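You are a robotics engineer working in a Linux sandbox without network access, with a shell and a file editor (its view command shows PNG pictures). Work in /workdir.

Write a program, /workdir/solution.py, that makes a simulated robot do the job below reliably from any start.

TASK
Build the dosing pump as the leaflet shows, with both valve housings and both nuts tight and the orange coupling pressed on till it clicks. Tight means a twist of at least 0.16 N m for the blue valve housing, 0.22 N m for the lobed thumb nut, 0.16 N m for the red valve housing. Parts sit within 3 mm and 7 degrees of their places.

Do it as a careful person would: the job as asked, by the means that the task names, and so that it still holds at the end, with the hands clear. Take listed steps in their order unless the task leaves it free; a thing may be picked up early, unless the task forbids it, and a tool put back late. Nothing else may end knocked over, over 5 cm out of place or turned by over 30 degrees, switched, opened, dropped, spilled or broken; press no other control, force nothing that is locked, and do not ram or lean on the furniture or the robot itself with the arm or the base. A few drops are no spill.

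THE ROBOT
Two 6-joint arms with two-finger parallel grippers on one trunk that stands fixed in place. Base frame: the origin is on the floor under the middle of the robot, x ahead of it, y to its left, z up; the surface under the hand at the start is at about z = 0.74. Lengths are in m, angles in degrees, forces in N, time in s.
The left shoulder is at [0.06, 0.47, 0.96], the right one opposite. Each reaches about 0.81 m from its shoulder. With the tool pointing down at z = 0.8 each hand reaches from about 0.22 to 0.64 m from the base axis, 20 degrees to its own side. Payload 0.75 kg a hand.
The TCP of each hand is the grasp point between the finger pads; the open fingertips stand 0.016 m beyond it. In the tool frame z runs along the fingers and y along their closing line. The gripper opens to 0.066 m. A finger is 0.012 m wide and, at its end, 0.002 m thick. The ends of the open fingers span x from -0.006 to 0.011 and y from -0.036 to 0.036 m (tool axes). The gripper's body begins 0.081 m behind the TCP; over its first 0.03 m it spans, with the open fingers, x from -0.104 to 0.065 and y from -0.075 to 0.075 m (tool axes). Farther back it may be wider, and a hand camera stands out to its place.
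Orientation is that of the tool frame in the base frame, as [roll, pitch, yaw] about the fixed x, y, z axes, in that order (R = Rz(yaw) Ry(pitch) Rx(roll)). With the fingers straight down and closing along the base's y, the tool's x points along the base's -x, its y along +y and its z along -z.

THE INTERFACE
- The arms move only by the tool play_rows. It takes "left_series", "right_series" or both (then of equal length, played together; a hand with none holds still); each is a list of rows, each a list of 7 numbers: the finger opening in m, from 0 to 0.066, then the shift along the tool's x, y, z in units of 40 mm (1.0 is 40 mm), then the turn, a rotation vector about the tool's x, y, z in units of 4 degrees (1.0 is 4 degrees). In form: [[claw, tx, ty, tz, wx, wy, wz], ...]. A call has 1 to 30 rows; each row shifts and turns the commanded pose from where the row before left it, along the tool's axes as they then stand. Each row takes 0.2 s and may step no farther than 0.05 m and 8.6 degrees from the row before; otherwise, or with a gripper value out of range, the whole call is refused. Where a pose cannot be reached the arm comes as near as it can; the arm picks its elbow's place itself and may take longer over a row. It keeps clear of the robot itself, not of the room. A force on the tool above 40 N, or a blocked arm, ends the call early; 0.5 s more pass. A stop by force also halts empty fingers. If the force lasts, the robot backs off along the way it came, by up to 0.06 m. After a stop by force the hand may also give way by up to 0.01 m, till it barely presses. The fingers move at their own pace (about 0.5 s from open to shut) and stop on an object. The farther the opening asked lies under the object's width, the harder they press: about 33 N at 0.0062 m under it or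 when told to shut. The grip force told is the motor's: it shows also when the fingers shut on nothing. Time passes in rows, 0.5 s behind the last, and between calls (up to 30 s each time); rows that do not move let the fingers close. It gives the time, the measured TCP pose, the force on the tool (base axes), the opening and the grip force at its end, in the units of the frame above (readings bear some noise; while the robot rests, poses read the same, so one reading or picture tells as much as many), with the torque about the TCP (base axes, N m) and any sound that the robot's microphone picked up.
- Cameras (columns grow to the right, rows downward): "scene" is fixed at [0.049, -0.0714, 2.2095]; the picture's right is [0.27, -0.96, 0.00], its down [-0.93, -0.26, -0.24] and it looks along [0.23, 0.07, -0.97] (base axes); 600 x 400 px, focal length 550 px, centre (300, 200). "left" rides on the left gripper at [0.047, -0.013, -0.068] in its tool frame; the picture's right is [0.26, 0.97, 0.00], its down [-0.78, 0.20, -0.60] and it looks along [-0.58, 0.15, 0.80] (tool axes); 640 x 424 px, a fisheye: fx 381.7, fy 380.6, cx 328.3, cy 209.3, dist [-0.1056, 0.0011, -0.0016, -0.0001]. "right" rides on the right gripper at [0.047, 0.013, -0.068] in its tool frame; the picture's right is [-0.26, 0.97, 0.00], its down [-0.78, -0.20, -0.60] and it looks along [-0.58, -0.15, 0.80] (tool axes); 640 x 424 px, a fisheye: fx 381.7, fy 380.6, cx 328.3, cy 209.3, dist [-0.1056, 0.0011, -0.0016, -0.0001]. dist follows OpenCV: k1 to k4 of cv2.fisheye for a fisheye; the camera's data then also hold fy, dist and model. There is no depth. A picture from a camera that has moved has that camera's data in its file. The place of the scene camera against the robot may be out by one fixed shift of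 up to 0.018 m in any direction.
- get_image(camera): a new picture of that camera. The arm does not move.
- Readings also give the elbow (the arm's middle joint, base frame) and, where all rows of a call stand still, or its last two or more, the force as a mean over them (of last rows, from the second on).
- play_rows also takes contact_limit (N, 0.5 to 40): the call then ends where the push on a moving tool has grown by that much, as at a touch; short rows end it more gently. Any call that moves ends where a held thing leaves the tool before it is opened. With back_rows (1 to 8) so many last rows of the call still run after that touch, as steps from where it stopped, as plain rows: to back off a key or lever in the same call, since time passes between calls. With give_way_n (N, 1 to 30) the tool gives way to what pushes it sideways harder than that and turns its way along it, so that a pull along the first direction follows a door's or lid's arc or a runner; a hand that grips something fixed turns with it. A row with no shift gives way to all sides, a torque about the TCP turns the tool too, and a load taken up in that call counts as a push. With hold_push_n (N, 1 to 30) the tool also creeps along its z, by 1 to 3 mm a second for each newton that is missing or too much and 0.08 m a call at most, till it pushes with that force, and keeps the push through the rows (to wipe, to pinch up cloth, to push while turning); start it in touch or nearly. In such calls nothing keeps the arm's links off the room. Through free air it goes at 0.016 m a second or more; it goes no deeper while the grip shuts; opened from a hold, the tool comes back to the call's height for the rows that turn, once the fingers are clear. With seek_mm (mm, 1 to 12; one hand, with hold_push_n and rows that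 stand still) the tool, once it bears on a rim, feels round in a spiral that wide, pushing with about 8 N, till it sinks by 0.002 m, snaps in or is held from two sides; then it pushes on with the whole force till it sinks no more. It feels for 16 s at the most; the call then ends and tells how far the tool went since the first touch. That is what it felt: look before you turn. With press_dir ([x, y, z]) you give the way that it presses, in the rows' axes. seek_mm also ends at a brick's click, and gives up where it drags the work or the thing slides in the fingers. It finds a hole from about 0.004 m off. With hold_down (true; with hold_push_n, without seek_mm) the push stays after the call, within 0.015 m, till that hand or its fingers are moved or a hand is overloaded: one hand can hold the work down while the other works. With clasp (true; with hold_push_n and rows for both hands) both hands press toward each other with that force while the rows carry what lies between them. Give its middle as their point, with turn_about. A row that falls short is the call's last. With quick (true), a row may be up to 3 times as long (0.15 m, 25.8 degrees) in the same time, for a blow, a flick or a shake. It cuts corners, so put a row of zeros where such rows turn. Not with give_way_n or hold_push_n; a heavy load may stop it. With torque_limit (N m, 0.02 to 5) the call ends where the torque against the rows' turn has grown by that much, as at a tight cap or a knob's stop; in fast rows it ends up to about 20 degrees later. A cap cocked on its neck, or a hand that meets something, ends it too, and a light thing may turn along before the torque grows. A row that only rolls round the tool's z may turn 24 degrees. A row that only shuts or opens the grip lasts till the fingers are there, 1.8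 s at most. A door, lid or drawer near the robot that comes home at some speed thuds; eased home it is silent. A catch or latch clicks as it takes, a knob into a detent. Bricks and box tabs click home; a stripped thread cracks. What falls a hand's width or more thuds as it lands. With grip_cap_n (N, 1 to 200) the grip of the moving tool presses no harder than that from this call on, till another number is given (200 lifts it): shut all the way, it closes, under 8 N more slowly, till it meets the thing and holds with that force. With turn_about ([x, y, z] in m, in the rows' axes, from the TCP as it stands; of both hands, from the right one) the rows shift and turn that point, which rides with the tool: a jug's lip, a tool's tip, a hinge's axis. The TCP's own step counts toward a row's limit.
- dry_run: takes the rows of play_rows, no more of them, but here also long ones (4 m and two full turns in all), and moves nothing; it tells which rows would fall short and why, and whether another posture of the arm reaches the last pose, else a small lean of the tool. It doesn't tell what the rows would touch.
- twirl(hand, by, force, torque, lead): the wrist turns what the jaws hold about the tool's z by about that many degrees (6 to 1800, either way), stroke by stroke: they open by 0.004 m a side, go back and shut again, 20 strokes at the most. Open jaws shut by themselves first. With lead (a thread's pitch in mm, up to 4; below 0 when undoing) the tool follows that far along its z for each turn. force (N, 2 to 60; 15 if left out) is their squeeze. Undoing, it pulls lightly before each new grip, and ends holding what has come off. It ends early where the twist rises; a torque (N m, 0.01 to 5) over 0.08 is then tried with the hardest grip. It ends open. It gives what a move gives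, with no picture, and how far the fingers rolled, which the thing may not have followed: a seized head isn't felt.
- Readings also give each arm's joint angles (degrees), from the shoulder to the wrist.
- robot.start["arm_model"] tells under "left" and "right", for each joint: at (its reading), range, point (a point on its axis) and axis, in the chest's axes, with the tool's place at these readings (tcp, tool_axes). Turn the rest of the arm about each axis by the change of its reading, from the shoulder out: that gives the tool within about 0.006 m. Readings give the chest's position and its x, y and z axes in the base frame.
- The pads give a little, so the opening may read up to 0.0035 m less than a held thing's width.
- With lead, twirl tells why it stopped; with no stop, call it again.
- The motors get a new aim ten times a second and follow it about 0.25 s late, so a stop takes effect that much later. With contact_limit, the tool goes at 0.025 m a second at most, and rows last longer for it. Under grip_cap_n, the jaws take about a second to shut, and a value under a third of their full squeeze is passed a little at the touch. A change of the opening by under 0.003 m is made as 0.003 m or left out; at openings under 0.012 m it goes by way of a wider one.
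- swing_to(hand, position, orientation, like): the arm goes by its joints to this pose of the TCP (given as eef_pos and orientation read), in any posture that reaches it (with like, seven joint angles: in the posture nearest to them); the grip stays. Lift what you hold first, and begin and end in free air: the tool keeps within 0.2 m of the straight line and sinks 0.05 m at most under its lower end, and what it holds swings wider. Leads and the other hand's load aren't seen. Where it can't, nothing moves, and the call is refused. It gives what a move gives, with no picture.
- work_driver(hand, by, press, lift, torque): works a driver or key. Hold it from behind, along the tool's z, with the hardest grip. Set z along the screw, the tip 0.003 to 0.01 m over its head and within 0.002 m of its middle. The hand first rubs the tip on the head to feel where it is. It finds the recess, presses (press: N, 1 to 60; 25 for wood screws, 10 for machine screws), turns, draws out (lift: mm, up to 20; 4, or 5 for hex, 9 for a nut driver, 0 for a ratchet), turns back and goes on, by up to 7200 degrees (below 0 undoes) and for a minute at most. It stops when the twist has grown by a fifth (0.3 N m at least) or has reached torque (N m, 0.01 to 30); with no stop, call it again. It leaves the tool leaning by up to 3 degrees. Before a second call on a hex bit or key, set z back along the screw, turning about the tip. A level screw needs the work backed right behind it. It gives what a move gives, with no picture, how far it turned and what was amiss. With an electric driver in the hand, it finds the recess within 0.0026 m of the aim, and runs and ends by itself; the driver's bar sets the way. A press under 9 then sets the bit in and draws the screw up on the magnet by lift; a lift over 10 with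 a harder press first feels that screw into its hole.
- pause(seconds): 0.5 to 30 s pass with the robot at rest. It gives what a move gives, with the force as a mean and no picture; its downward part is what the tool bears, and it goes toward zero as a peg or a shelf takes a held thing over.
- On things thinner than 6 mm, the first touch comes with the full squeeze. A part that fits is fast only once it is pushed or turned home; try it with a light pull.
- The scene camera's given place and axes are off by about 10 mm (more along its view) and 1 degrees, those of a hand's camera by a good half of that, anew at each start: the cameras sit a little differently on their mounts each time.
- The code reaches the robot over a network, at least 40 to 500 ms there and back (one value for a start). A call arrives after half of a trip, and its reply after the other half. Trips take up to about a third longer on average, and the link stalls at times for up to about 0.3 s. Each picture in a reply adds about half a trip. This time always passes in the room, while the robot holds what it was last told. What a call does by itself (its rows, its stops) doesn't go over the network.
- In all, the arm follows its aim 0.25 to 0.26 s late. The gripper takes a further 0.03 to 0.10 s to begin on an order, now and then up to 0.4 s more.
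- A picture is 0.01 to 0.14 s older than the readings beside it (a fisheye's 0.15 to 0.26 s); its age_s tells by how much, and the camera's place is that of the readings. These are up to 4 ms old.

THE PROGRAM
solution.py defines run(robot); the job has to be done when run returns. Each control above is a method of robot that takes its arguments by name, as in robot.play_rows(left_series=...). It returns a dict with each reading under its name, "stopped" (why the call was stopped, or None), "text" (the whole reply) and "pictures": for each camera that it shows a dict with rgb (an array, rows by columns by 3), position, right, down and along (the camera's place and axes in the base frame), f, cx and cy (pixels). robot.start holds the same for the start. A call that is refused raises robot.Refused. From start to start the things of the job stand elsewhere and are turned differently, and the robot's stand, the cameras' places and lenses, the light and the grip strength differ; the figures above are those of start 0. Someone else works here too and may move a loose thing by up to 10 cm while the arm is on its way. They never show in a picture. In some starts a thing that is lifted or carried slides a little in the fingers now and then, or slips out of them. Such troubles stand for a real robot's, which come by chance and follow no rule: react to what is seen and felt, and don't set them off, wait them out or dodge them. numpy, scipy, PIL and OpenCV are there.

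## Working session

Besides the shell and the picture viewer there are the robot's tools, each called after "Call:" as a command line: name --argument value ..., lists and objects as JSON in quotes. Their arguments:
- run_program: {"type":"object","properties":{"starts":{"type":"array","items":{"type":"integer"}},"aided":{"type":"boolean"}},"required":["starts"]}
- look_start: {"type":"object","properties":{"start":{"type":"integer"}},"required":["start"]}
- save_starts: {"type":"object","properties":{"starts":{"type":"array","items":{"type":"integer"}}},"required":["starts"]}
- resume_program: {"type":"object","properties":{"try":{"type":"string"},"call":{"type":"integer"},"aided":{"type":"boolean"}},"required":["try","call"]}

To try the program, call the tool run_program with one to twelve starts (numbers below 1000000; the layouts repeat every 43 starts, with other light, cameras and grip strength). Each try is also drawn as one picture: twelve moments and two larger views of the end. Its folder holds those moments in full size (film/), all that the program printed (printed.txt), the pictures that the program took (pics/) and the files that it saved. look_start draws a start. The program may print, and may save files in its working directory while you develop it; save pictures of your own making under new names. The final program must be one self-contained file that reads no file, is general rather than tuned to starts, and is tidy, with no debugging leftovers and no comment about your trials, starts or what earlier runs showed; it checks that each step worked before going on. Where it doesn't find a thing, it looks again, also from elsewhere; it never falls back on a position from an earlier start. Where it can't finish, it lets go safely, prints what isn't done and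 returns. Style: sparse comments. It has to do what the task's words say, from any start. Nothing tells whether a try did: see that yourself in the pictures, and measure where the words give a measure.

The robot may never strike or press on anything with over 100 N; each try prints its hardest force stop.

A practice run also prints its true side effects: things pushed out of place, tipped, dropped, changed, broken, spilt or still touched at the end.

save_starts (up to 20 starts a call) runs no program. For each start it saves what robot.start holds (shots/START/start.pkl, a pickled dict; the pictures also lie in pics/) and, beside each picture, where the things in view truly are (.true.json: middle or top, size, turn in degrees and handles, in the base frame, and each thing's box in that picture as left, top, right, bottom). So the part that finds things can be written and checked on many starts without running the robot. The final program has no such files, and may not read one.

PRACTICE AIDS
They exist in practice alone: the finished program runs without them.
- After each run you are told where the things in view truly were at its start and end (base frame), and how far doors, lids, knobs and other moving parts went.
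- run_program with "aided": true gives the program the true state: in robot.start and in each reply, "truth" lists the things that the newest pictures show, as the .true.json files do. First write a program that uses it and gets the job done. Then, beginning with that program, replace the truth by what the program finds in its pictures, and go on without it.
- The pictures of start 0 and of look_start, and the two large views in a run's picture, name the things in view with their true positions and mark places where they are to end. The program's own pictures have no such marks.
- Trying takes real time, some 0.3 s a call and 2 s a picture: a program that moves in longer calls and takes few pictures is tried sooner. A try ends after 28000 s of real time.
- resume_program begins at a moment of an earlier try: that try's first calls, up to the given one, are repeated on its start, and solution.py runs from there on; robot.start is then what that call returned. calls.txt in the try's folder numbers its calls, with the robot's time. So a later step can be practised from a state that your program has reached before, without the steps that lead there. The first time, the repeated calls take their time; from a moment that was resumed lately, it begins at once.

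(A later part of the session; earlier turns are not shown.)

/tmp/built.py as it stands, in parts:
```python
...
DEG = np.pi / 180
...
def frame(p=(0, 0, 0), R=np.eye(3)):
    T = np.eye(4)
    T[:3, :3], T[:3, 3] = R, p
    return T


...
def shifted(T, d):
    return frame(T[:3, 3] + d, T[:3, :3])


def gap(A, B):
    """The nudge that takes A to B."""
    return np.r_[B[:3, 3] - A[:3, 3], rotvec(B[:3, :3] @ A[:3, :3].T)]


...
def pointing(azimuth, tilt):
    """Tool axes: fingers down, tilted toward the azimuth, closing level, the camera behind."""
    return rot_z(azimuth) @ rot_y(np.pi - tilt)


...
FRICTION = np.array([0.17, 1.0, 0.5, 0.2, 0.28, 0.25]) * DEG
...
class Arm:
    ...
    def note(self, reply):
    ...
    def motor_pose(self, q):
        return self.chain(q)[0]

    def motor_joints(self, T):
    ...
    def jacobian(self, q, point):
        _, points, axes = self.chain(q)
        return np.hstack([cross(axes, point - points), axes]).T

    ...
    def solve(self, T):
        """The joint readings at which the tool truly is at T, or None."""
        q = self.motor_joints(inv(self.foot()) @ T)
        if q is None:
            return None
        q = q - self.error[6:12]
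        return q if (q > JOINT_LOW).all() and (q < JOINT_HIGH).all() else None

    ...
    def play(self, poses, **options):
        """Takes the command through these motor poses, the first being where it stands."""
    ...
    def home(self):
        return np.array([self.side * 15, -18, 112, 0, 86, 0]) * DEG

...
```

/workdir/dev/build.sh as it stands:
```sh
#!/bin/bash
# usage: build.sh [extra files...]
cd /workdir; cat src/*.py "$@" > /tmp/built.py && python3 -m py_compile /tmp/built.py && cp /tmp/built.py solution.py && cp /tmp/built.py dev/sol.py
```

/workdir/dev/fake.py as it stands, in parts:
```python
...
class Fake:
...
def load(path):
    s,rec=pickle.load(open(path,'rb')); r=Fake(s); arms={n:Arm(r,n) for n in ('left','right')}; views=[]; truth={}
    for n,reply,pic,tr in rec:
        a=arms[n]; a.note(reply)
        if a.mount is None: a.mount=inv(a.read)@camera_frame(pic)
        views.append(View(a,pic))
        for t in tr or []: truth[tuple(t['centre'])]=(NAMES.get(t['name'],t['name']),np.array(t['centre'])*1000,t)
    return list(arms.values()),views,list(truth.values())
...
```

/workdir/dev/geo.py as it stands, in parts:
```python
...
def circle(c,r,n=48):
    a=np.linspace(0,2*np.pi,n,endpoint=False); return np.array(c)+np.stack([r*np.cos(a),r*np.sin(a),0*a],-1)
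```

Call:
run_program --starts '[0,1]' --aided true

```text
start 0: the program ran to its end; ended at 485 s after 450 calls; force stops 0; side effects: none; picture: runs/008_start0/film.png
truly, at the start (base frame, m): valve seat middle [0.314, -0.034, 0.75], turned -112.0 degrees; ball cage middle [0.251, -0.158, 0.751], turned 132.0 degrees; brass spacer middle [0.586, -0.173, 0.745], turned 118.0 degrees; valve seat middle [0.463, 0.46, 0.75], turned 104.0 degrees; valve ball middle [0.328, -0.109, 0.748], turned 100.0 degrees; ball cage middle [0.594, 0.192, 0.751], turned -46.0 degrees; brass spacer middle [0.267, -0.231, 0.745], turned -31.0 degrees; barrel seal middle [0.598, 0.082, 0.744], turned -136.0 degrees; pump barrel middle [0.355, 0.393, 0.777], turned -92.0 degrees; pump piston middle [0.57, -0.07, 0.805], turned 78.0 degrees; rod gland middle [0.466, -0.273, 0.757], turned 128.0 degrees; pump yoke middle [0.287, -0.443, 0.745], turned 44.0 degrees; stroke sleeve middle [0.399, -0.301, 0.751], turned 3.0 degrees; blue valve housing middle [0.427, 0.316, 0.765], turned 36.0 degrees; lobed thumb nut middle [0.438, -0.411, 0.752], turned 111.0 degrees; red valve housing middle [0.463, 0.238, 0.761], turned 49.0 degrees
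truly, at the end (base frame, m): valve seat middle [0.314, -0.034, 0.75], turned -112.0 degrees; ball cage middle [0.251, -0.158, 0.751], turned 132.0 degrees; brass spacer middle [0.586, -0.173, 0.745], turned 118.0 degrees; valve seat middle [0.463, 0.46, 0.75], turned 104.0 degrees; valve ball middle [0.328, -0.109, 0.748], turned 100.0 degrees; ball cage middle [0.594, 0.192, 0.751], turned -46.0 degrees; brass spacer middle [0.267, -0.231, 0.745], turned -31.0 degrees; barrel seal middle [0.598, 0.082, 0.744], turned -136.0 degrees; pump barrel middle [0.355, 0.393, 0.777], turned -92.0 degrees; pump piston middle [0.57, -0.07, 0.805], turned 78.0 degrees; rod gland middle [0.466, -0.273, 0.757], turned 128.0 degrees; pump yoke middle [0.287, -0.443, 0.745], turned 44.0 degrees; stroke sleeve middle [0.399, -0.301, 0.751], turned 3.0 degrees; blue valve housing middle [0.427, 0.316, 0.765], turned 36.0 degrees; lobed thumb nut middle [0.438, -0.411, 0.752], turned 111.0 degrees; red valve housing middle [0.463, 0.238, 0.761], turned 49.0 degrees

start 1: the program ran to its end; ended at 411 s after 450 calls; force stops 0; side effects: none; picture: runs/008_start1/film.png
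truly, at the start (base frame, m): valve seat middle [0.372, 0.05, 0.75], turned 124.0 degrees; valve ball middle [0.414, 0.029, 0.748], turned -39.0 degrees; ball cage middle [0.606, 0.263, 0.751], turned 167.0 degrees; brass spacer middle [0.645, -0.379, 0.745], turned 78.0 degrees; valve seat middle [0.573, 0.216, 0.75], turned -41.0 degrees; valve ball middle [0.457, -0.149, 0.748], turned 124.0 degrees; ball cage middle [0.436, 0.394, 0.751], turned -157.0 degrees; brass spacer middle [0.738, -0.239, 0.745], turned 10.0 degrees; barrel seal middle [0.417, 0.178, 0.744], turned -96.0 degrees; pump barrel middle [0.501, 0.431, 0.777], turned -26.0 degrees; pump piston middle [0.395, -0.085, 0.805], turned 70.0 degrees; rod gland middle [0.56, -0.319, 0.757], turned 170.0 degrees; pump yoke middle [0.384, -0.293, 0.745], turned 83.0 degrees; stroke sleeve middle [0.639, 0.056, 0.751], turned 72.0 degrees; blue valve housing middle [0.636, 0.366, 0.765], turned 16.0 degrees; lobed thumb nut middle [0.475, -0.314, 0.752], turned -163.0 degrees
truly, at the end (base frame, m): valve seat middle [0.372, 0.05, 0.75], turned 124.0 degrees; valve ball middle [0.414, 0.029, 0.748], turned -39.0 degrees; ball cage middle [0.606, 0.263, 0.751], turned 167.0 degrees; brass spacer middle [0.645, -0.379, 0.745], turned 78.0 degrees; valve seat middle [0.573, 0.216, 0.75], turned -41.0 degrees; valve ball middle [0.457, -0.149, 0.748], turned 124.0 degrees; ball cage middle [0.436, 0.394, 0.751], turned -157.0 degrees; brass spacer middle [0.738, -0.239, 0.745], turned 10.0 degrees; barrel seal middle [0.417, 0.178, 0.744], turned -96.0 degrees; pump barrel middle [0.501, 0.431, 0.777], turned -26.0 degrees; pump piston middle [0.395, -0.085, 0.805], turned 70.0 degrees; rod gland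 middle [0.56, -0.319, 0.757], turned 170.0 degrees; pump yoke middle [0.384, -0.293, 0.745], turned 83.0 degrees; stroke sleeve middle [0.639, 0.056, 0.751], turned 72.0 degrees; blue valve housing middle [0.636, 0.366, 0.765], turned 16.0 degrees; lobed thumb nut middle [0.475, -0.314, 0.752], turned -163.0 degrees
```

```bash
cd /workdir && cat > dev/plot.py <<'E'
import numpy as np,cv2
def panel(series,w=260,h=220,title='',line=False,xl=None,yl=None):
    im=np.full((h,w,3),255,np.uint8); X=np.concatenate([s[0] for s in series]); Y=np.concatenate([s[1] for s in series])
    x0,x1=xl or (X.min(),X.max()); y0,y1=yl or (Y.min(),Y.max())
    f=lambda x,y:(int(5+(x-x0)/(x1-x0+1e-9)*(w-10)),int(h-15-(y-y0)/(y1-y0+1e-9)*(h-32)))
    cv2.line(im,f(x0,0),f(x1,0),(200,200,200)); cv2.line(im,f(0,y0),f(0,y1),(200,200,200))
    for (x,y),c in zip(series,[(200,0,0),(0,0,220),(0,150,0),(0,150,200),(150,0,150),(0,0,0)]):
        P=[f(a,b) for a,b in zip(x,y)]
        for p in P: cv2.circle(im,p,1 if line else 2,c,-1)
        if line: cv2.polylines(im,[np.int32(P)],False,c)
    cv2.putText(im,f'{title} y {y0:.2f}..{y1:.2f}',(3,12),0,0.4,(0,0,0)); cv2.putText(im,f'x {x0:.2f}..{x1:.2f}',(3,h-3),0,0.4,(0,0,0)); cv2.rectangle(im,(0,0),(w-1,h-1),(0,0,0))
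    return im
def grid(ims,cols):
    ims=ims+[ims[0]*0]*(-len(ims)%cols)
    cv2.imwrite('/tmp/a.png',np.vstack([np.hstack(ims[i:i+cols]) for i in range(0,len(ims),cols)]))
E
cd dev; python3 - <<'E'
import pickle
from plot import *
ims=[]
for arm in ('left','right'):
    S=[]
    for st in (0,1):
        R=[r for r in pickle.load(open(f'../runs/008_start{st}/rec.pkl','rb')) if r[0]==arm]
        c=np.degrees([r[3] for r in R]); q=np.degrees([r[4] for r in R]); S.append((c,q))
    for j in range(6):
        ims.append(panel([((c[10:140]-q[9:139])[:,j],(q[10:140]-q[9:139])[:,j]) for c,q in S],title=f'{arm} J{j+1} move vs lead'))
    for j in range(6):
        ims.append(panel([(np.r_[np.arange(10),10+np.arange(84)],np.r_[(c-q)[0:10,j],(c-q)[140:224,j]]) for c,q in S],title=f'lag',line=True))
grid(ims,6)
E
```

```text
(no output)
```

View /tmp/a.png

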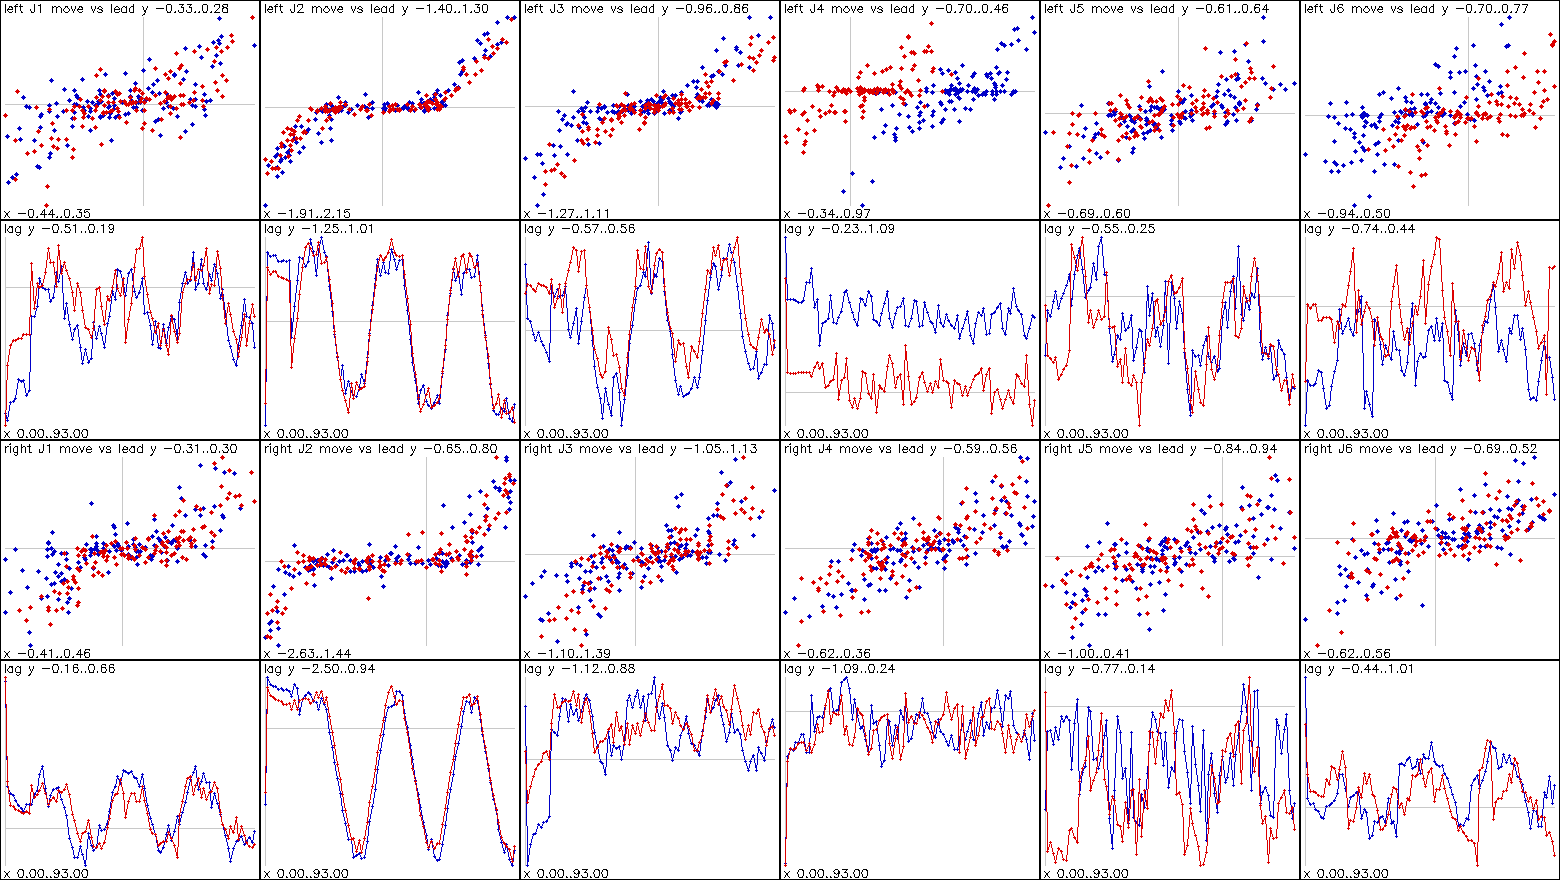

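```bash
cd /workdir/dev; python3 - <<'E'
from fake import *
s=pickle.load(open('/workdir/runs/007_start0/survey.pkl','rb'))[0]; a=Arm(Fake(s),'right')
R=[r for r in pickle.load(open(f'../runs/008_start0/rec.pkl','rb')) if r[0]=='right']
c=np.array([r[3] for r in R]); q=np.array([r[4] for r in R])
for k in list(range(2,8))+list(range(168,196)):
    print(k,round(R[k][2]-R[k-1][2],2),(c[k]-c[k-1])[1:2]/DEG,(q[k]-q[k-1])/DEG,gap(a.motor_pose(q[k-1]),a.motor_pose(q[k]))[:3],R[k][5])
h=[k for k in range(11,140) if (c[k]==c[k-1]).all()]
print('hold sd',((q[h]-q[np.array(h)-1])/DEG).std(0))
E
sed -n 400,403p ../runs/008_start0/calls.txt
```

```text
2 1.0 [0.] [ 0.03  0.13 -0.22 -0.05 -0.01  0.04] [0.4 0.8 0.1] [-5.  -6.8 -0.9]
3 1.1 [0.] [ 0.01  0.04 -0.11  0.    0.07 -0.01] [0.1 0.2 0.2] [-4.1 -5.8 -0.4]
4 1.0 [0.] [ 0.02 -0.   -0.01 -0.05 -0.08  0.05] [0.1 0.3 0.2] [-3.6 -6.  -0.2]
5 1.0 [0.] [ 0.02  0.05 -0.1  -0.    0.06  0.01] [0.  0.3 0.1] [-2.7 -5.7 -0.6]
6 1.0 [0.] [ 0.02 -0.02  0.04 -0.05 -0.11  0.05] [0.1 0.2 0.1] [-4.  -4.8 -0.9]
7 1.0 [0.] [ 0.01  0.04 -0.06 -0.    0.03  0.01] [0.  0.2 0. ] [-3.  -4.9 -0.2]
168 1.1 [0.3] [ 0.02  0.01 -0.28 -0.23 -0.08  0.03] [1.3 1.  1.8] [ 6.   7.9 -1.1]
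169 1.0 [0.3] [ 0.   -0.06  0.1   0.07 -0.06  0.06] [-0.3  0.   0.1] [ 4.2  5.9 -0.3]
170 1.0 [0.3] [-0.03  0.04  0.28  0.23 -0.07  0.16] [-1.  -0.7 -2.1] [ 2.8  3.1 -1.2]
171 1.1 [0.3] [ 0.02 -0.02  0.03 -0.08  0.12  0.06] [-0.3 -0.4 -0.1] [2.5 4.2 0.2]
172 1.1 [0.3] [ 0.01 -0.06  0.09  0.16  0.14  0.02] [-0.9 -0.3 -0.1] [3.3 4.1 1.3]
173 1.0 [0.3] [ 0.08 -0.06  0.33 -0.14  0.1   0.18] [-1.4 -1.1 -1.4] [3.  4.2 0.2]
174 1.0 [0.3] [-0.01  0.01  0.03  0.12  0.24 -0.07] [-0.8 -0.6 -0.6] [0.3 0.8 0.6]
175 1.0 [0.3] [ 0.05 -0.01  0.41 -0.03 -0.07  0.11] [-1.4 -1.  -2.3] [2.7 2.7 2.2]
176 1.0 [0.3] [ 0.06  0.11 -0.13  0.31  0.35  0.08] [-1.6  0.3 -0.8] [-1.6 -3.   0.5]
177 1.0 [0.3] [ 0.04  0.28  0.14  0.04 -0.01 -0.04] [-1.1 -0.5 -3.7] [-1.9 -1.7  1.3]
178 1.1 [0.3] [ 0.08  0.26 -0.02 -0.06  0.1   0.22] [-0.9 -0.1 -2.6] [1.3 1.1 1.9]
179 1.0 [0.3] [ 0.05  0.06  0.46  0.   -0.11  0.1 ] [-1.7 -1.2 -3.3] [1.6 1.5 2.1]
180 1.0 [0.3] [0.09 0.3  0.28 0.08 0.02 0.09] [-2.1 -0.9 -4.8] [0.7 0.5 1.4]
181 1.1 [0.3] [-0.    0.36 -0.01 -0.07  0.09  0.07] [-0.4 -0.9 -3.7] [0.7 1.6 1.4]
182 1.0 [-0.3] [ 0.01  0.04 -0.    0.04  0.06 -0.01] [-0.3 -0.1 -0.4] [-0.7 -0.2  1.3]
183 1.0 [-0.3] [ 0.02 -0.04  0.15 -0.05  0.02 -0.04] [-0.5 -0.5 -0.4] [-3.7 -5.2  0.2]
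184 1.0 [-0.3] [ 0.    0.03 -0.1   0.    0.07 -0.01] [0.1 0.2 0.2] [-4.2 -5.  -1.4]
185 1.0 [-0.3] [-0.02 -0.04 -0.04  0.02 -0.46 -0.03] [1.2 1.4 1. ] [-0.7 -0.5  0.2]
186 1.0 [-0.3] [-0.01  0.09 -0.28 -0.03  0.1  -0.01] [0.7 0.6 0.7] [-4.3 -4.7 -1.9]
187 1.1 [-0.3] [ 0.02 -0.04 -0.12 -0.19  0.02  0.1 ] [0.7 0.3 1.2] [ 2.3  1.8 -1.8]
188 1.0 [-0.3] [-0.04 -0.07 -0.3   0.02  0.04 -0.09] [1.2 0.9 2.4] [-2.1 -3.  -1.9]
189 1.0 [-0.3] [-0.07 -0.03 -0.23 -0.04 -0.48 -0.06] [2.3 1.7 2.1] [ 4.1  5.3 -0.9]
190 1.1 [-0.3] [-0.1  -0.05 -0.28 -0.01  0.45 -0.13] [ 0.9 -0.8  1.8] [ 1.5  1.6 -1.9]
191 1.1 [-0.3] [-0.09 -0.05  0.04 -0.03 -0.4  -0.06] [1.5 0.4 0.7] [ 3.8  4.6 -2.3]
192 1.0 [-0.3] [ 0.01 -0.48 -0.05 -0.13 -0.18 -0.34] [1.2 1.2 5.4] [ 4.9  6.6 -0.7]
193 1.0 [-0.3] [-0.09  0.   -0.12  0.04  0.11 -0.12] [ 0.8 -0.4  0.6] [-1.6 -0.5 -3.5]
194 1.0 [-0.3] [-0.11 -0.22 -0.08 -0.06  0.01 -0.1 ] [ 1.5 -0.3  2.8] [-0.1  0.4 -2.5]
195 1.0 [-0.3] [-0.02 -0.32 -0.12 -0.14 -0.26  0.03] [1.6 1.2 4.3] [ 0.5  0.6 -1.8]
hold sd [0.02 0.09 0.1  0.06 0.1  0.09]
400 429.9 s play_rows
401 430.9 s play_rows
402 431.9 s play_rows
403 432.9 s play_rows
```

```bash
cd /workdir && cat > dev/exp2.py <<'E'
import pickle
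def run(robot):
    a=Arm(robot,'right'); rec=[]; c=a.joints.copy()
    def go(q,n,tag,rest=0):
        P=[a.motor_pose(c+(q-c)*(i+1)/n) for i in range(n)]
        a.play([a.motor_pose(c)]+P+P[-1:]*rest); im=None
        rec.append((tag,q.copy(),{k:v for k,v in a.reply.items() if k.startswith('right') or k in('t','text')})); c[:]=q
    go(a.home(),15,'go'); q0=a.solve(frame((400,-100,950),pointing(0.6,0.3))); go(q0,20,'go')
    for k in range(3): go(q0,1,'hold')
    for j in (0,4,1):
        for i in range(14): go(c+np.eye(6)[j]*FRICTION*0.4,1,f'j{j+1}')
    for i in range(14): go(c+np.eye(6)[4]*FRICTION*0.4,1,f'j5rest',3)
    for i in range(14): go(c+np.eye(6)[4]*FRICTION*0.4,4,f'j5slow')
    for i in range(10): go(c+np.eye(6)[5]*1e-5,1,f'tiny')
    pickle.dump(rec,open('rec.pkl','wb'))
E
dev/build.sh dev/exp2.py
```

```text
(no output)
```

Call:
run_program --starts '[0]' --aided true

```text
start 0: the program ran to its end; ended at 111 s after 85 calls; force stops 0; side effects: none; picture: runs/009_start0/film.png
truly, at the start (base frame, m): valve seat middle [0.314, -0.034, 0.75], turned -112.0 degrees; ball cage middle [0.251, -0.158, 0.751], turned 132.0 degrees; brass spacer middle [0.586, -0.173, 0.745], turned 118.0 degrees; valve seat middle [0.463, 0.46, 0.75], turned 104.0 degrees; valve ball middle [0.328, -0.109, 0.748], turned 100.0 degrees; ball cage middle [0.594, 0.192, 0.751], turned -46.0 degrees; brass spacer middle [0.267, -0.231, 0.745], turned -31.0 degrees; barrel seal middle [0.598, 0.082, 0.744], turned -136.0 degrees; pump barrel middle [0.355, 0.393, 0.777], turned -92.0 degrees; pump piston middle [0.57, -0.07, 0.805], turned 78.0 degrees; rod gland middle [0.466, -0.273, 0.757], turned 128.0 degrees; pump yoke middle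 [0.287, -0.443, 0.745], turned 44.0 degrees; stroke sleeve middle [0.399, -0.301, 0.751], turned 3.0 degrees; blue valve housing middle [0.427, 0.316, 0.765], turned 36.0 degrees; lobed thumb nut middle [0.438, -0.411, 0.752], turned 111.0 degrees; red valve housing middle [0.463, 0.238, 0.761], turned 49.0 degrees
truly, at the end (base frame, m): valve seat middle [0.314, -0.034, 0.75], turned -112.0 degrees; ball cage middle [0.251, -0.158, 0.751], turned 132.0 degrees; brass spacer middle [0.586, -0.173, 0.745], turned 118.0 degrees; valve seat middle [0.463, 0.46, 0.75], turned 104.0 degrees; valve ball middle [0.328, -0.109, 0.748], turned 100.0 degrees; ball cage middle [0.594, 0.192, 0.751], turned -46.0 degrees; brass spacer middle [0.267, -0.231, 0.745], turned -31.0 degrees; barrel seal middle [0.598, 0.082, 0.744], turned -136.0 degrees; pump barrel middle [0.355, 0.393, 0.777], turned -92.0 degrees; pump piston middle [0.57, -0.07, 0.805], turned 78.0 degrees; rod gland middle [0.466, -0.273, 0.757], turned 128.0 degrees; pump yoke middle [0.287, -0.443, 0.745], turned 44.0 degrees; stroke sleeve middle [0.399, -0.301, 0.751], turned 3.0 degrees; blue valve housing middle [0.427, 0.316, 0.765], turned 36.0 degrees; lobed thumb nut middle [0.438, -0.411, 0.752], turned 111.0 degrees; red valve housing middle [0.463, 0.238, 0.761], turned 49.0 degrees
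```

```bash
cd /workdir/dev; python3 - <<'E'
from fake import *
R=pickle.load(open(f'../runs/009_start0/rec.pkl','rb'))
for k in range(2,len(R)):
    t,q,r=R[k]; p=R[k-1][2]; d=lambda n:np.array(r['right_'+n])-p['right_'+n]
    print(t,' '.join(f'{x:4.1f}' for x in d('joint angles')[[0,1,3,4,5,6]]),'|',' '.join(f'{x:4.1f}' for x in d('eef_pos')*1000),'|',' '.join(f'{x:4.1f}' for x in (d('orientation')+180)%360-180))
print(R[-1][2]['text'])
E
```

```text
hold  0.1  0.0 -0.1  0.0 -0.5  0.2 |  0.4  1.9  0.5 | -0.2  0.4 -0.1
hold  0.0  0.0  0.0  0.0  0.0  0.0 |  0.1  0.2  0.1 |  0.0  0.1  0.0
hold  0.0  0.1  0.0  0.0  0.0  0.0 |  0.0  0.3  0.1 |  0.0  0.0  0.0
j1  0.0  0.0 -0.1  0.0  0.0  0.0 |  0.1  0.0 -0.3 |  0.0  0.0  0.0
j1  0.0  0.0  0.0  0.0  0.0  0.1 |  0.0  0.1  0.0 |  0.0  0.0  0.0
j1  0.1  0.0  0.0  0.0  0.0 -0.1 | -0.7  0.8  0.2 |  0.0  0.1  0.1
j1  0.0  0.0  0.0  0.0  0.0  0.0 |  0.0  0.2  0.1 |  0.0  0.0  0.1
j1  0.2  0.0  0.0  0.0  0.0  0.0 | -1.0  1.2 -0.3 |  0.0  0.0  0.1
j1  0.0  0.0 -0.1  0.0  0.0  0.0 |  0.0  0.2  0.0 |  0.0  0.0  0.1
j1  0.0  0.1  0.0  0.0  0.0  0.0 |  0.1  0.1  0.0 |  0.0  0.0  0.0
j1  0.2  0.0  0.0 -0.1 -0.1  0.1 | -1.1  1.1  0.2 |  0.0  0.0  0.1
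j1  0.0  0.0  0.0  0.0  0.0  0.0 | -0.1  0.2  0.0 |  0.0  0.0  0.0
j1  0.1  0.0  0.0  0.0  0.0  0.2 | -0.7  0.6  0.0 |  0.0  0.1  0.0
j1  0.1  0.0  0.0 -0.1  0.0  0.1 | -0.4  0.4 -0.1 |  0.0  0.0  0.0
j1  0.1  0.0  0.0  0.0  0.0 -0.2 | -0.3  0.4  0.0 |  0.1  0.0  0.2
j1  0.1  0.0  0.0  0.0  0.0  0.0 | -0.5  0.8 -0.3 |  0.0  0.0  0.1
j1  0.0  0.0  0.0  0.0  0.0  0.0 | -0.1  0.0 -0.1 |  0.0  0.0  0.0
j5  0.0  0.1  0.0  0.0  0.0  0.0 |  0.0  0.1 -0.1 |  0.0  0.0  0.0
j5  0.0  0.0  0.0  0.0  0.1  0.0 | -0.6 -0.1  0.0 |  0.0 -0.2  0.0
j5  0.1  0.0  0.0  0.0  0.0  0.0 |  0.0  0.1  0.0 |  0.0  0.0  0.0
j5  0.0  0.0 -0.1  0.0  0.0  0.0 |  0.0  0.1  0.0 |  0.0  0.0  0.0
j5  0.0  0.0  0.1  0.0  0.0  0.0 | -0.1  0.0 -0.2 |  0.0  0.0  0.0
j5  0.0  0.0  0.0  0.1  0.1  0.0 | -0.3  0.0 -0.2 |  0.0 -0.1  0.0
j5  0.1  0.0  0.0 -0.2  0.4  0.1 | -1.1 -1.4 -0.5 |  0.3 -0.4  0.1
j5  0.0  0.0  0.0  0.0  0.1  0.0 | -0.3 -0.1 -0.1 |  0.0 -0.1  0.0
j5  0.0  0.0 -0.1  0.0  0.1  0.0 |  0.0  0.0  0.0 |  0.0  0.0  0.0
j5  0.0  0.0  0.1  0.0  0.0  0.0 | -0.1  0.0 -0.1 |  0.0  0.0  0.0
j5  0.0  0.1  0.0  0.0  0.0  0.0 |  0.0  0.0 -0.2 |  0.0 -0.1  0.0
j5  0.0  0.0  0.0  0.1  0.0  0.0 | -0.2  0.0 -0.4 |  0.0  0.0  0.0
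j5  0.0  0.0  0.0  0.0  0.0  0.0 | -0.1 -0.1 -0.2 |  0.0 -0.1  0.0
j5  0.0  0.0  0.0 -0.2  0.8  0.1 | -1.4 -2.1 -0.7 |  0.3 -0.6  0.1
j2  0.1  0.0  0.0  0.1  0.0  0.0 | -0.4  0.2 -0.1 | -0.1 -0.1  0.0
j2 -0.1  0.2  0.0  0.0 -0.1  0.0 |  0.1  0.5 -1.5 |  0.0 -0.1  0.0
j2  0.1  0.6 -0.1  0.0  0.2  0.0 | -0.4 -0.5 -4.9 |  0.3 -0.7  0.0
j2  0.0  0.6  0.0  0.1  0.1  0.0 | -0.5 -0.2 -5.3 |  0.1 -0.7  0.0
j2 -0.1  0.3  0.0  0.0  0.0  0.0 |  0.0  0.0 -2.3 |  0.0 -0.2  0.0
j2  0.1  0.4  0.0 -0.2 -0.3  0.1 |  0.7  0.4 -3.1 |  0.2 -0.1  0.0
j2  0.0  0.3  0.0  0.4  0.0 -0.2 | -0.7  0.3 -3.2 | -0.2 -0.4  0.1
j2  0.0  0.5  0.0 -0.2  0.3  0.0 | -0.2 -0.9 -4.6 |  0.4 -0.7  0.1
j2  0.0  0.4 -0.1  0.0 -0.1  0.0 |  0.1 -0.3 -2.8 |  0.0 -0.3  0.0
j2  0.0  0.5  0.0 -0.1  0.0 -0.1 |  0.1 -0.1 -3.7 |  0.3 -0.3  0.1
j2 -0.1  0.2  0.0  0.0 -0.1  0.0 |  0.2 -0.1 -1.9 |  0.1 -0.2  0.1
j2  0.0  0.4  0.0  0.4  0.0 -0.2 | -0.9  0.7 -3.3 | -0.3 -0.4  0.0
j2  0.0  0.6 -0.1 -0.1  0.3 -0.1 | -0.6 -1.1 -5.4 |  0.3 -0.8  0.2
j2  0.0  0.1  0.0  0.0 -0.2  0.0 |  0.3  0.3 -0.5 | -0.1  0.0 -0.1
j5rest  0.0  0.1  0.0 -0.1 -0.1  0.0 |  0.5 -0.2 -0.7 |  0.2  0.1  0.1
j5rest  0.0  0.0  0.1 -0.1  0.0  0.0 | -0.1 -0.1 -0.4 |  0.0 -0.1  0.1
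j5rest  0.0  0.2 -0.1  0.1  0.6  0.3 | -1.3 -1.6 -2.3 |  0.2 -0.8 -0.4
j5rest  0.0  0.0  0.0  0.0  0.0  0.0 |  0.1  0.1 -0.1 |  0.0  0.1  0.0
j5rest  0.0  0.1  0.0  0.0  0.0  0.0 |  0.0  0.1 -0.1 | -0.1 -0.1  0.0
j5rest  0.0  0.0  0.0  0.1  0.0  0.0 | -0.2  0.0 -0.3 |  0.0  0.0  0.0
j5rest  0.0  0.0  0.1  0.0  0.0  0.0 | -0.3 -0.1 -0.3 |  0.0  0.0  0.0
j5rest  0.0  0.0  0.0 -0.2  0.2  0.0 | -0.2 -1.1 -0.5 |  0.2 -0.3  0.0
j5rest  0.0  0.0  0.0  0.1  0.0  0.0 | -0.1 -0.2 -0.3 |  0.0  0.0  0.0
j5rest  0.0  0.0  0.0  0.0  0.0  0.0 | -0.1 -0.1 -0.2 |  0.0 -0.1  0.0
j5rest  0.0  0.1  0.0  0.0  0.1  0.0 | -0.4  0.2  0.0 |  0.0 -0.1  0.0
j5rest  0.0  0.0  0.1  0.0  0.0  0.0 | -0.2 -0.1 -0.2 |  0.0  0.0  0.0
j5rest  0.0  0.0 -0.1 -0.1  0.6  0.0 | -0.9 -2.0 -0.3 |  0.3 -0.5  0.1
j5rest  0.0  0.0  0.0  0.0  0.2 -0.1 | -0.5 -0.2 -0.1 |  0.0 -0.2  0.0
j5slow  0.0  0.0  0.0  0.1  0.0  0.0 |  0.1  0.0  0.0 |  0.0  0.0  0.0
j5slow  0.0  0.0  0.0  0.0  0.0  0.0 |  0.0  0.0 -0.1 |  0.0  0.0  0.0
j5slow  0.0  0.1  0.0  0.0  0.1  0.0 | -0.2 -0.2 -0.4 | -0.1 -0.1 -0.1
j5slow  0.0  0.0  0.0  0.0  0.1  0.0 | -0.4 -0.4 -0.2 |  0.1 -0.2  0.0
j5slow  0.0  0.0  0.0  0.1  0.1  0.0 | -0.6  0.3  0.0 |  0.0 -0.1  0.0
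j5slow  0.0  0.0 -0.1  0.0  0.1  0.0 | -0.2 -0.2 -0.1 |  0.0 -0.1  0.0
j5slow  0.0  0.0  0.0 -0.1  0.5  0.0 | -0.5 -1.5  0.1 |  0.2 -0.4  0.0
j5slow  0.1  0.0  0.0 -0.1  0.0  0.0 |  0.0  0.2  0.0 |  0.0  0.0  0.1
j5slow  0.0  0.0 -0.1  0.0  0.2  0.0 | -0.2 -0.1  0.0 |  0.1 -0.1  0.0
j5slow  0.0  0.1  0.0  0.0  0.0  0.1 | -0.1  0.1  0.0 |  0.0  0.0 -0.1
j5slow  0.0  0.0  0.0  0.1  0.3  0.0 | -0.7 -0.7 -0.2 |  0.0 -0.3  0.0
j5slow  0.0  0.0  0.0  0.0  0.0  0.0 |  0.0  0.1  0.0 |  0.0 -0.1  0.0
j5slow  0.0  0.0  0.0  0.0  0.0  0.0 | -0.1  0.0 -0.2 |  0.0  0.0  0.0
j5slow  0.0  0.0  0.0  0.1  0.3  0.0 | -0.8 -0.6 -0.1 |  0.0 -0.3  0.0
tiny  0.0  0.0  0.0  0.0  0.0  0.0 |  0.0  0.1  0.0 |  0.0  0.0  0.0
tiny  0.0  0.0 -0.1  0.0  0.0  0.0 |  0.1  0.0  0.1 |  0.0  0.0  0.0
tiny  0.0  0.0  0.0  0.0  0.1  0.0 |  0.0  0.1  0.0 |  0.0  0.0  0.0
tiny  0.0  0.0  0.0  0.0  0.0  0.0 |  0.0  0.0  0.0 |  0.0  0.0  0.0
tiny  0.0  0.1  0.0  0.0  0.0  0.0 |  0.0  0.1  0.0 |  0.0  0.0  0.0
tiny  0.0  0.0  0.0  0.0  0.0  0.0 |  0.0  0.0  0.0 |  0.0  0.0  0.0
tiny  0.0  0.0  0.0  0.0  0.0  0.0 |  0.0  0.1  0.0 |  0.0  0.0  0.0
tiny  0.0  0.0 -0.1  0.0  0.0  0.0 |  0.0  0.0  0.0 |  0.0  0.0  0.0
tiny  0.0  0.0  0.0  0.0  0.0  0.0 |  0.0  0.0  0.0 |  0.0  0.0  0.0
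tiny  0.0  0.0  0.0  0.0  0.0  0.0 |  0.0  0.0 -0.1 |  0.0  0.0  0.0
t: 110.7
left_eef_pos: [0.2645, 0.1205, 1.0809]
left_orientation: [179.2, -0.2, -180.0]
left_wrist_force: [0.5, 0.2, -0.6]
left_mean force: [0.29, -0.1, -0.36]
left_moment: [-0.03, -0.01, 0.0]
left_grip_width: 0.0659
left_gripper_force: 0.1
left_joint angles: [59.8, 9.8, 0.0, 73.5, -0.2, 97.5, 59.7]
left_elbow: [0.115, 0.3751, 1.246]
right_eef_pos: [0.3809, -0.108, 0.9006]
right_orientation: [-177.4, 7.2, -144.5]
right_wrist_force: [-0.8, -1.6, 0.6]
right_mean force: [-0.88, -1.29, -0.2]
right_moment: [0.03, -0.05, -0.01]
right_grip_width: 0.0659
right_gripper_force: 0.2
right_joint angles: [50.2, 25.2, 0.0, 85.8, -4.9, 62.8, 16.9]
right_elbow: [0.1761, -0.33, 1.2061]
right joints allow a turn about the tool's z of: [150.0, -190.0]
chest position: [0.0001, -0.0, 0.96]
chest axes: [[1.0, 0.0, 0.0], [0.0, 1.0, 0.0], [0.0, 0.0, 1.0]]
```

```bash
cd /workdir && cat > dev/exp2.py <<'E'
import pickle
def run(robot):
    a=Arm(robot,'right'); rec=[]; c=a.joints.copy(); E=np.eye(6)
    def go(qs,tag):
        a.play([a.motor_pose(q) for q in [c]+list(qs)]); c[:]=qs[-1]
        rec.append((tag,c.copy(),a.joints.copy(),a.read))
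    go(np.linspace(c,a.home(),16)[1:],'go'); q0=a.solve(frame((400,-100,950),pointing(0.6,0.3))); go(np.linspace(c,q0,21)[1:],'go')
    for k in range(3): go([q0],'hold')
    d=E[4]*0.11*DEG
    for i in range(22): go([c+d],'plain')
    for i in range(22): go([c+d+E[5]*3*DEG,c+d],'j6 3')
    for i in range(22): go([c+d+E[5]*8*DEG,c+d],'j6 8')
    for i in range(22): go([c+d+E[5]*1.5*DEG,c+d-E[5]*1.5*DEG,c+d],'j6 pm')
    for i in range(22): go([c+d+E[1]*0.4*DEG,c+d],'j2 wig')
    for i in range(22): go([c+d+E[4]*0.5*DEG,c+d-E[4]*0.5*DEG,c+d],'j5 pm')
    for i in range(22): go([c+d-E[4]*2*DEG,c+d-E[4]*1*DEG,c+d],'j5 back')
    for i in range(22):
        T=shifted(a.motor_pose(c),[0,0.4,0]); go([a.motor_joints(T)],'cart y')
    for i in range(22):
        T=shifted(a.motor_pose(c),[0,0,1.5]); go([a.motor_joints(T)],'cart z')
    for i in range(22):
        T=shifted(a.motor_pose(c),[0,0,-2]); go([a.motor_joints(T)],'cart -z')
    pickle.dump(rec,open('rec.pkl','wb'))
E
dev/build.sh dev/exp2.py
```

```text
(no output)
```

Call:
run_program --starts '[0]'

```text
start 0: the program ran to its end; ended at 278 s after 225 calls; force stops 0; side effects: none; picture: runs/010_start0/film.png
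truly, at the start (base frame, m): valve seat middle [0.314, -0.034, 0.75], turned -112.0 degrees; ball cage middle [0.251, -0.158, 0.751], turned 132.0 degrees; brass spacer middle [0.586, -0.173, 0.745], turned 118.0 degrees; valve seat middle [0.463, 0.46, 0.75], turned 104.0 degrees; valve ball middle [0.328, -0.109, 0.748], turned 100.0 degrees; ball cage middle [0.594, 0.192, 0.751], turned -46.0 degrees; brass spacer middle [0.267, -0.231, 0.745], turned -31.0 degrees; barrel seal middle [0.598, 0.082, 0.744], turned -136.0 degrees; pump barrel middle [0.355, 0.393, 0.777], turned -92.0 degrees; pump piston middle [0.57, -0.07, 0.805], turned 78.0 degrees; rod gland middle [0.466, -0.273, 0.757], turned 128.0 degrees; pump yoke middle [0.287, -0.443, 0.745], turned 44.0 degrees; stroke sleeve middle [0.399, -0.301, 0.751], turned 3.0 degrees; blue valve housing middle [0.427, 0.316, 0.765], turned 36.0 degrees; lobed thumb nut middle [0.438, -0.411, 0.752], turned 111.0 degrees; red valve housing middle [0.463, 0.238, 0.761], turned 49.0 degrees
truly, at the end (base frame, m): valve seat middle [0.314, -0.034, 0.75], turned -112.0 degrees; ball cage middle [0.251, -0.158, 0.751], turned 132.0 degrees; brass spacer middle [0.586, -0.173, 0.745], turned 118.0 degrees; valve seat middle [0.463, 0.46, 0.75], turned 104.0 degrees; valve ball middle [0.328, -0.109, 0.748], turned 100.0 degrees; ball cage middle [0.594, 0.192, 0.751], turned -46.0 degrees; brass spacer middle [0.267, -0.231, 0.745], turned -31.0 degrees; barrel seal middle [0.598, 0.082, 0.744], turned -136.0 degrees; pump barrel middle [0.355, 0.393, 0.777], turned -92.0 degrees; pump piston middle [0.57, -0.07, 0.805], turned 78.0 degrees; rod gland middle [0.466, -0.273, 0.757], turned 128.0 degrees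; pump yoke middle [0.287, -0.443, 0.745], turned 44.0 degrees; stroke sleeve middle [0.399, -0.301, 0.751], turned 3.0 degrees; blue valve housing middle [0.427, 0.316, 0.765], turned 36.0 degrees; lobed thumb nut middle [0.438, -0.411, 0.752], turned 111.0 degrees; red valve housing middle [0.463, 0.238, 0.761], turned 49.0 degrees
```

```bash
cd /workdir/dev; python3 - <<'E'
from fake import *
from plot import *
R=pickle.load(open(f'../runs/010_start0/rec.pkl','rb')); ims=[]
s=pickle.load(open('/workdir/runs/007_start0/survey.pkl','rb'))[0]; a=Arm(Fake(s),'right')
for tag in dict.fromkeys(r[0] for r in R[5:]):
    S=[r for r in R if r[0]==tag]; e=np.array([gap(a.motor_pose(r[1]),r[3]) for r in S]); l=np.array([r[2]-r[1] for r in S])/DEG; x=np.arange(len(S))
    ims.append(panel([(x,e[:,i]-e[:,i].mean()) for i in range(3)],title=tag+' xyz',line=True,yl=(-3,3)))
    ims.append(panel([(x,l[:,i]-l[:,i].mean()) for i in (3,4,5)],title=tag+' J456',line=True,yl=(-.6,.6)))
grid(ims,6)
E
```

```text
(no output)
```

View /tmp/a.png

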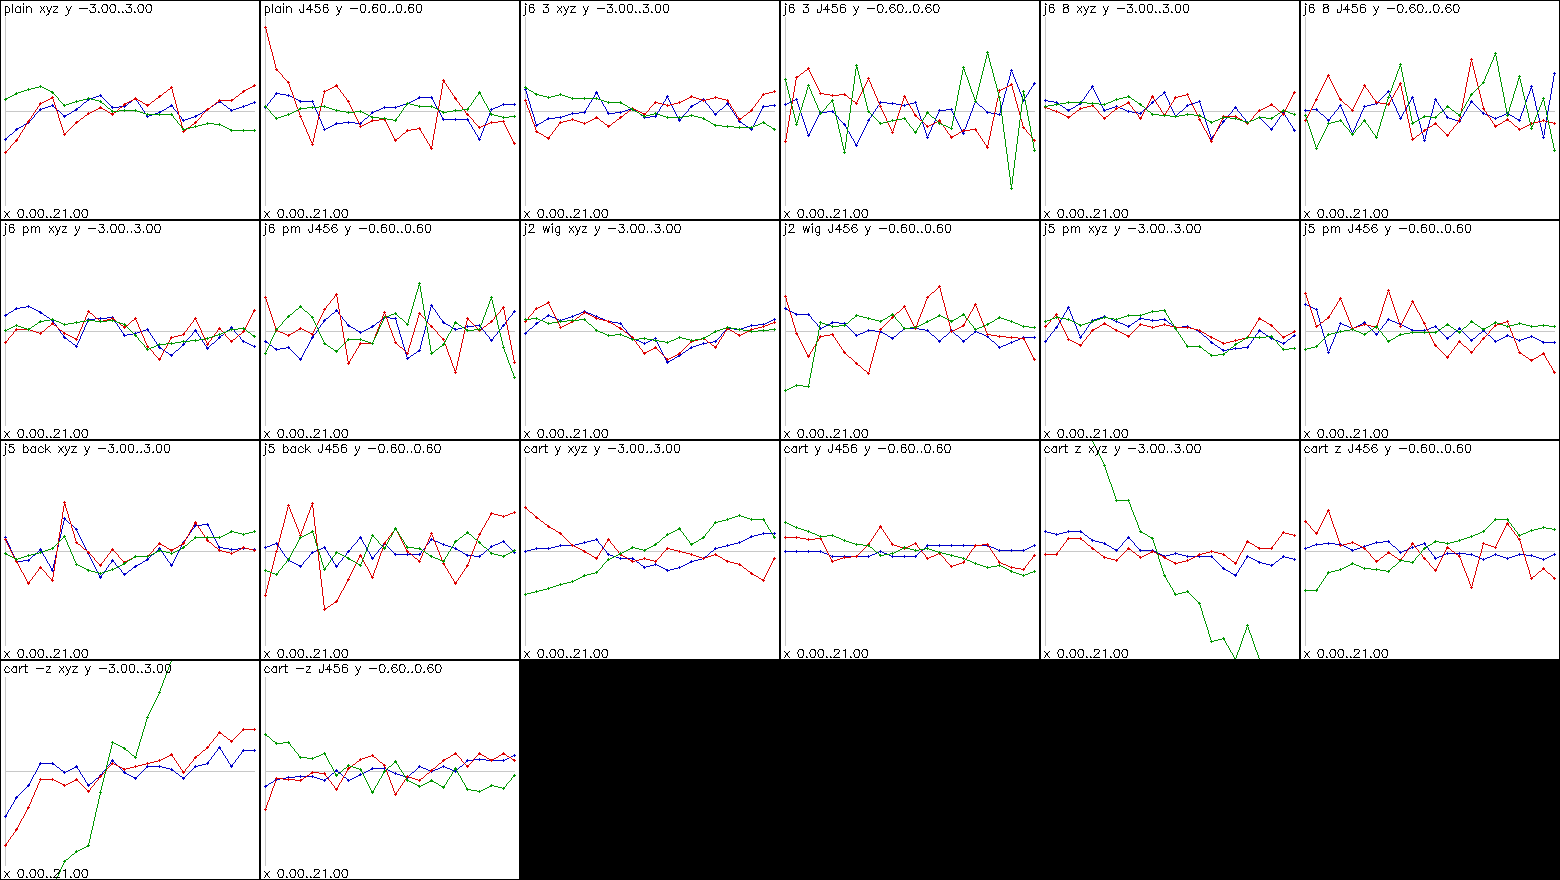

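```bash
cd /workdir/dev; python3 - <<'E'
from fake import *
from plot import *
s=pickle.load(open('/workdir/runs/007_start0/survey.pkl','rb'))[0]; a=Arm(Fake(s),'right')
R=pickle.load(open(f'../runs/009_start0/rec.pkl','rb'))
L=[];T=[]
for t,c,r in R:
    a.note(r); J=a.jacobian(a.joints,a.read[:3,3]); w=np.r_[a.force/1000,r['right_moment']]
    L.append(c-a.joints); T.append(J.T@w)
L=np.array(L);T=np.array(T)
ims=[panel([(L[:,j]/DEG,T[:,j])],title=f'J{j+1}') for j in range(6)]
# larger data set: forces only, J1..J3 with the moment neglected
for arm in ('left','right'):
    a=Arm(Fake(s),arm); S=[]
    for st in (0,1):
        R=[r for r in pickle.load(open(f'../runs/008_start{st}/rec.pkl','rb')) if r[0]==arm]
        l=np.array([r[3]-r[4] for r in R]); t=np.array([a.jacobian(r[4],a.motor_pose(r[4])[:3,3])[:3].T@r[5]/1000 for r in R]); S.append((l,t))
    ims+=[panel([(l[:,j]/DEG,t[:,j]) for l,t in S],title=f'{arm} J{j+1}') for j in range(3)]
grid(ims,6)
E
```

```text
(no output)
```

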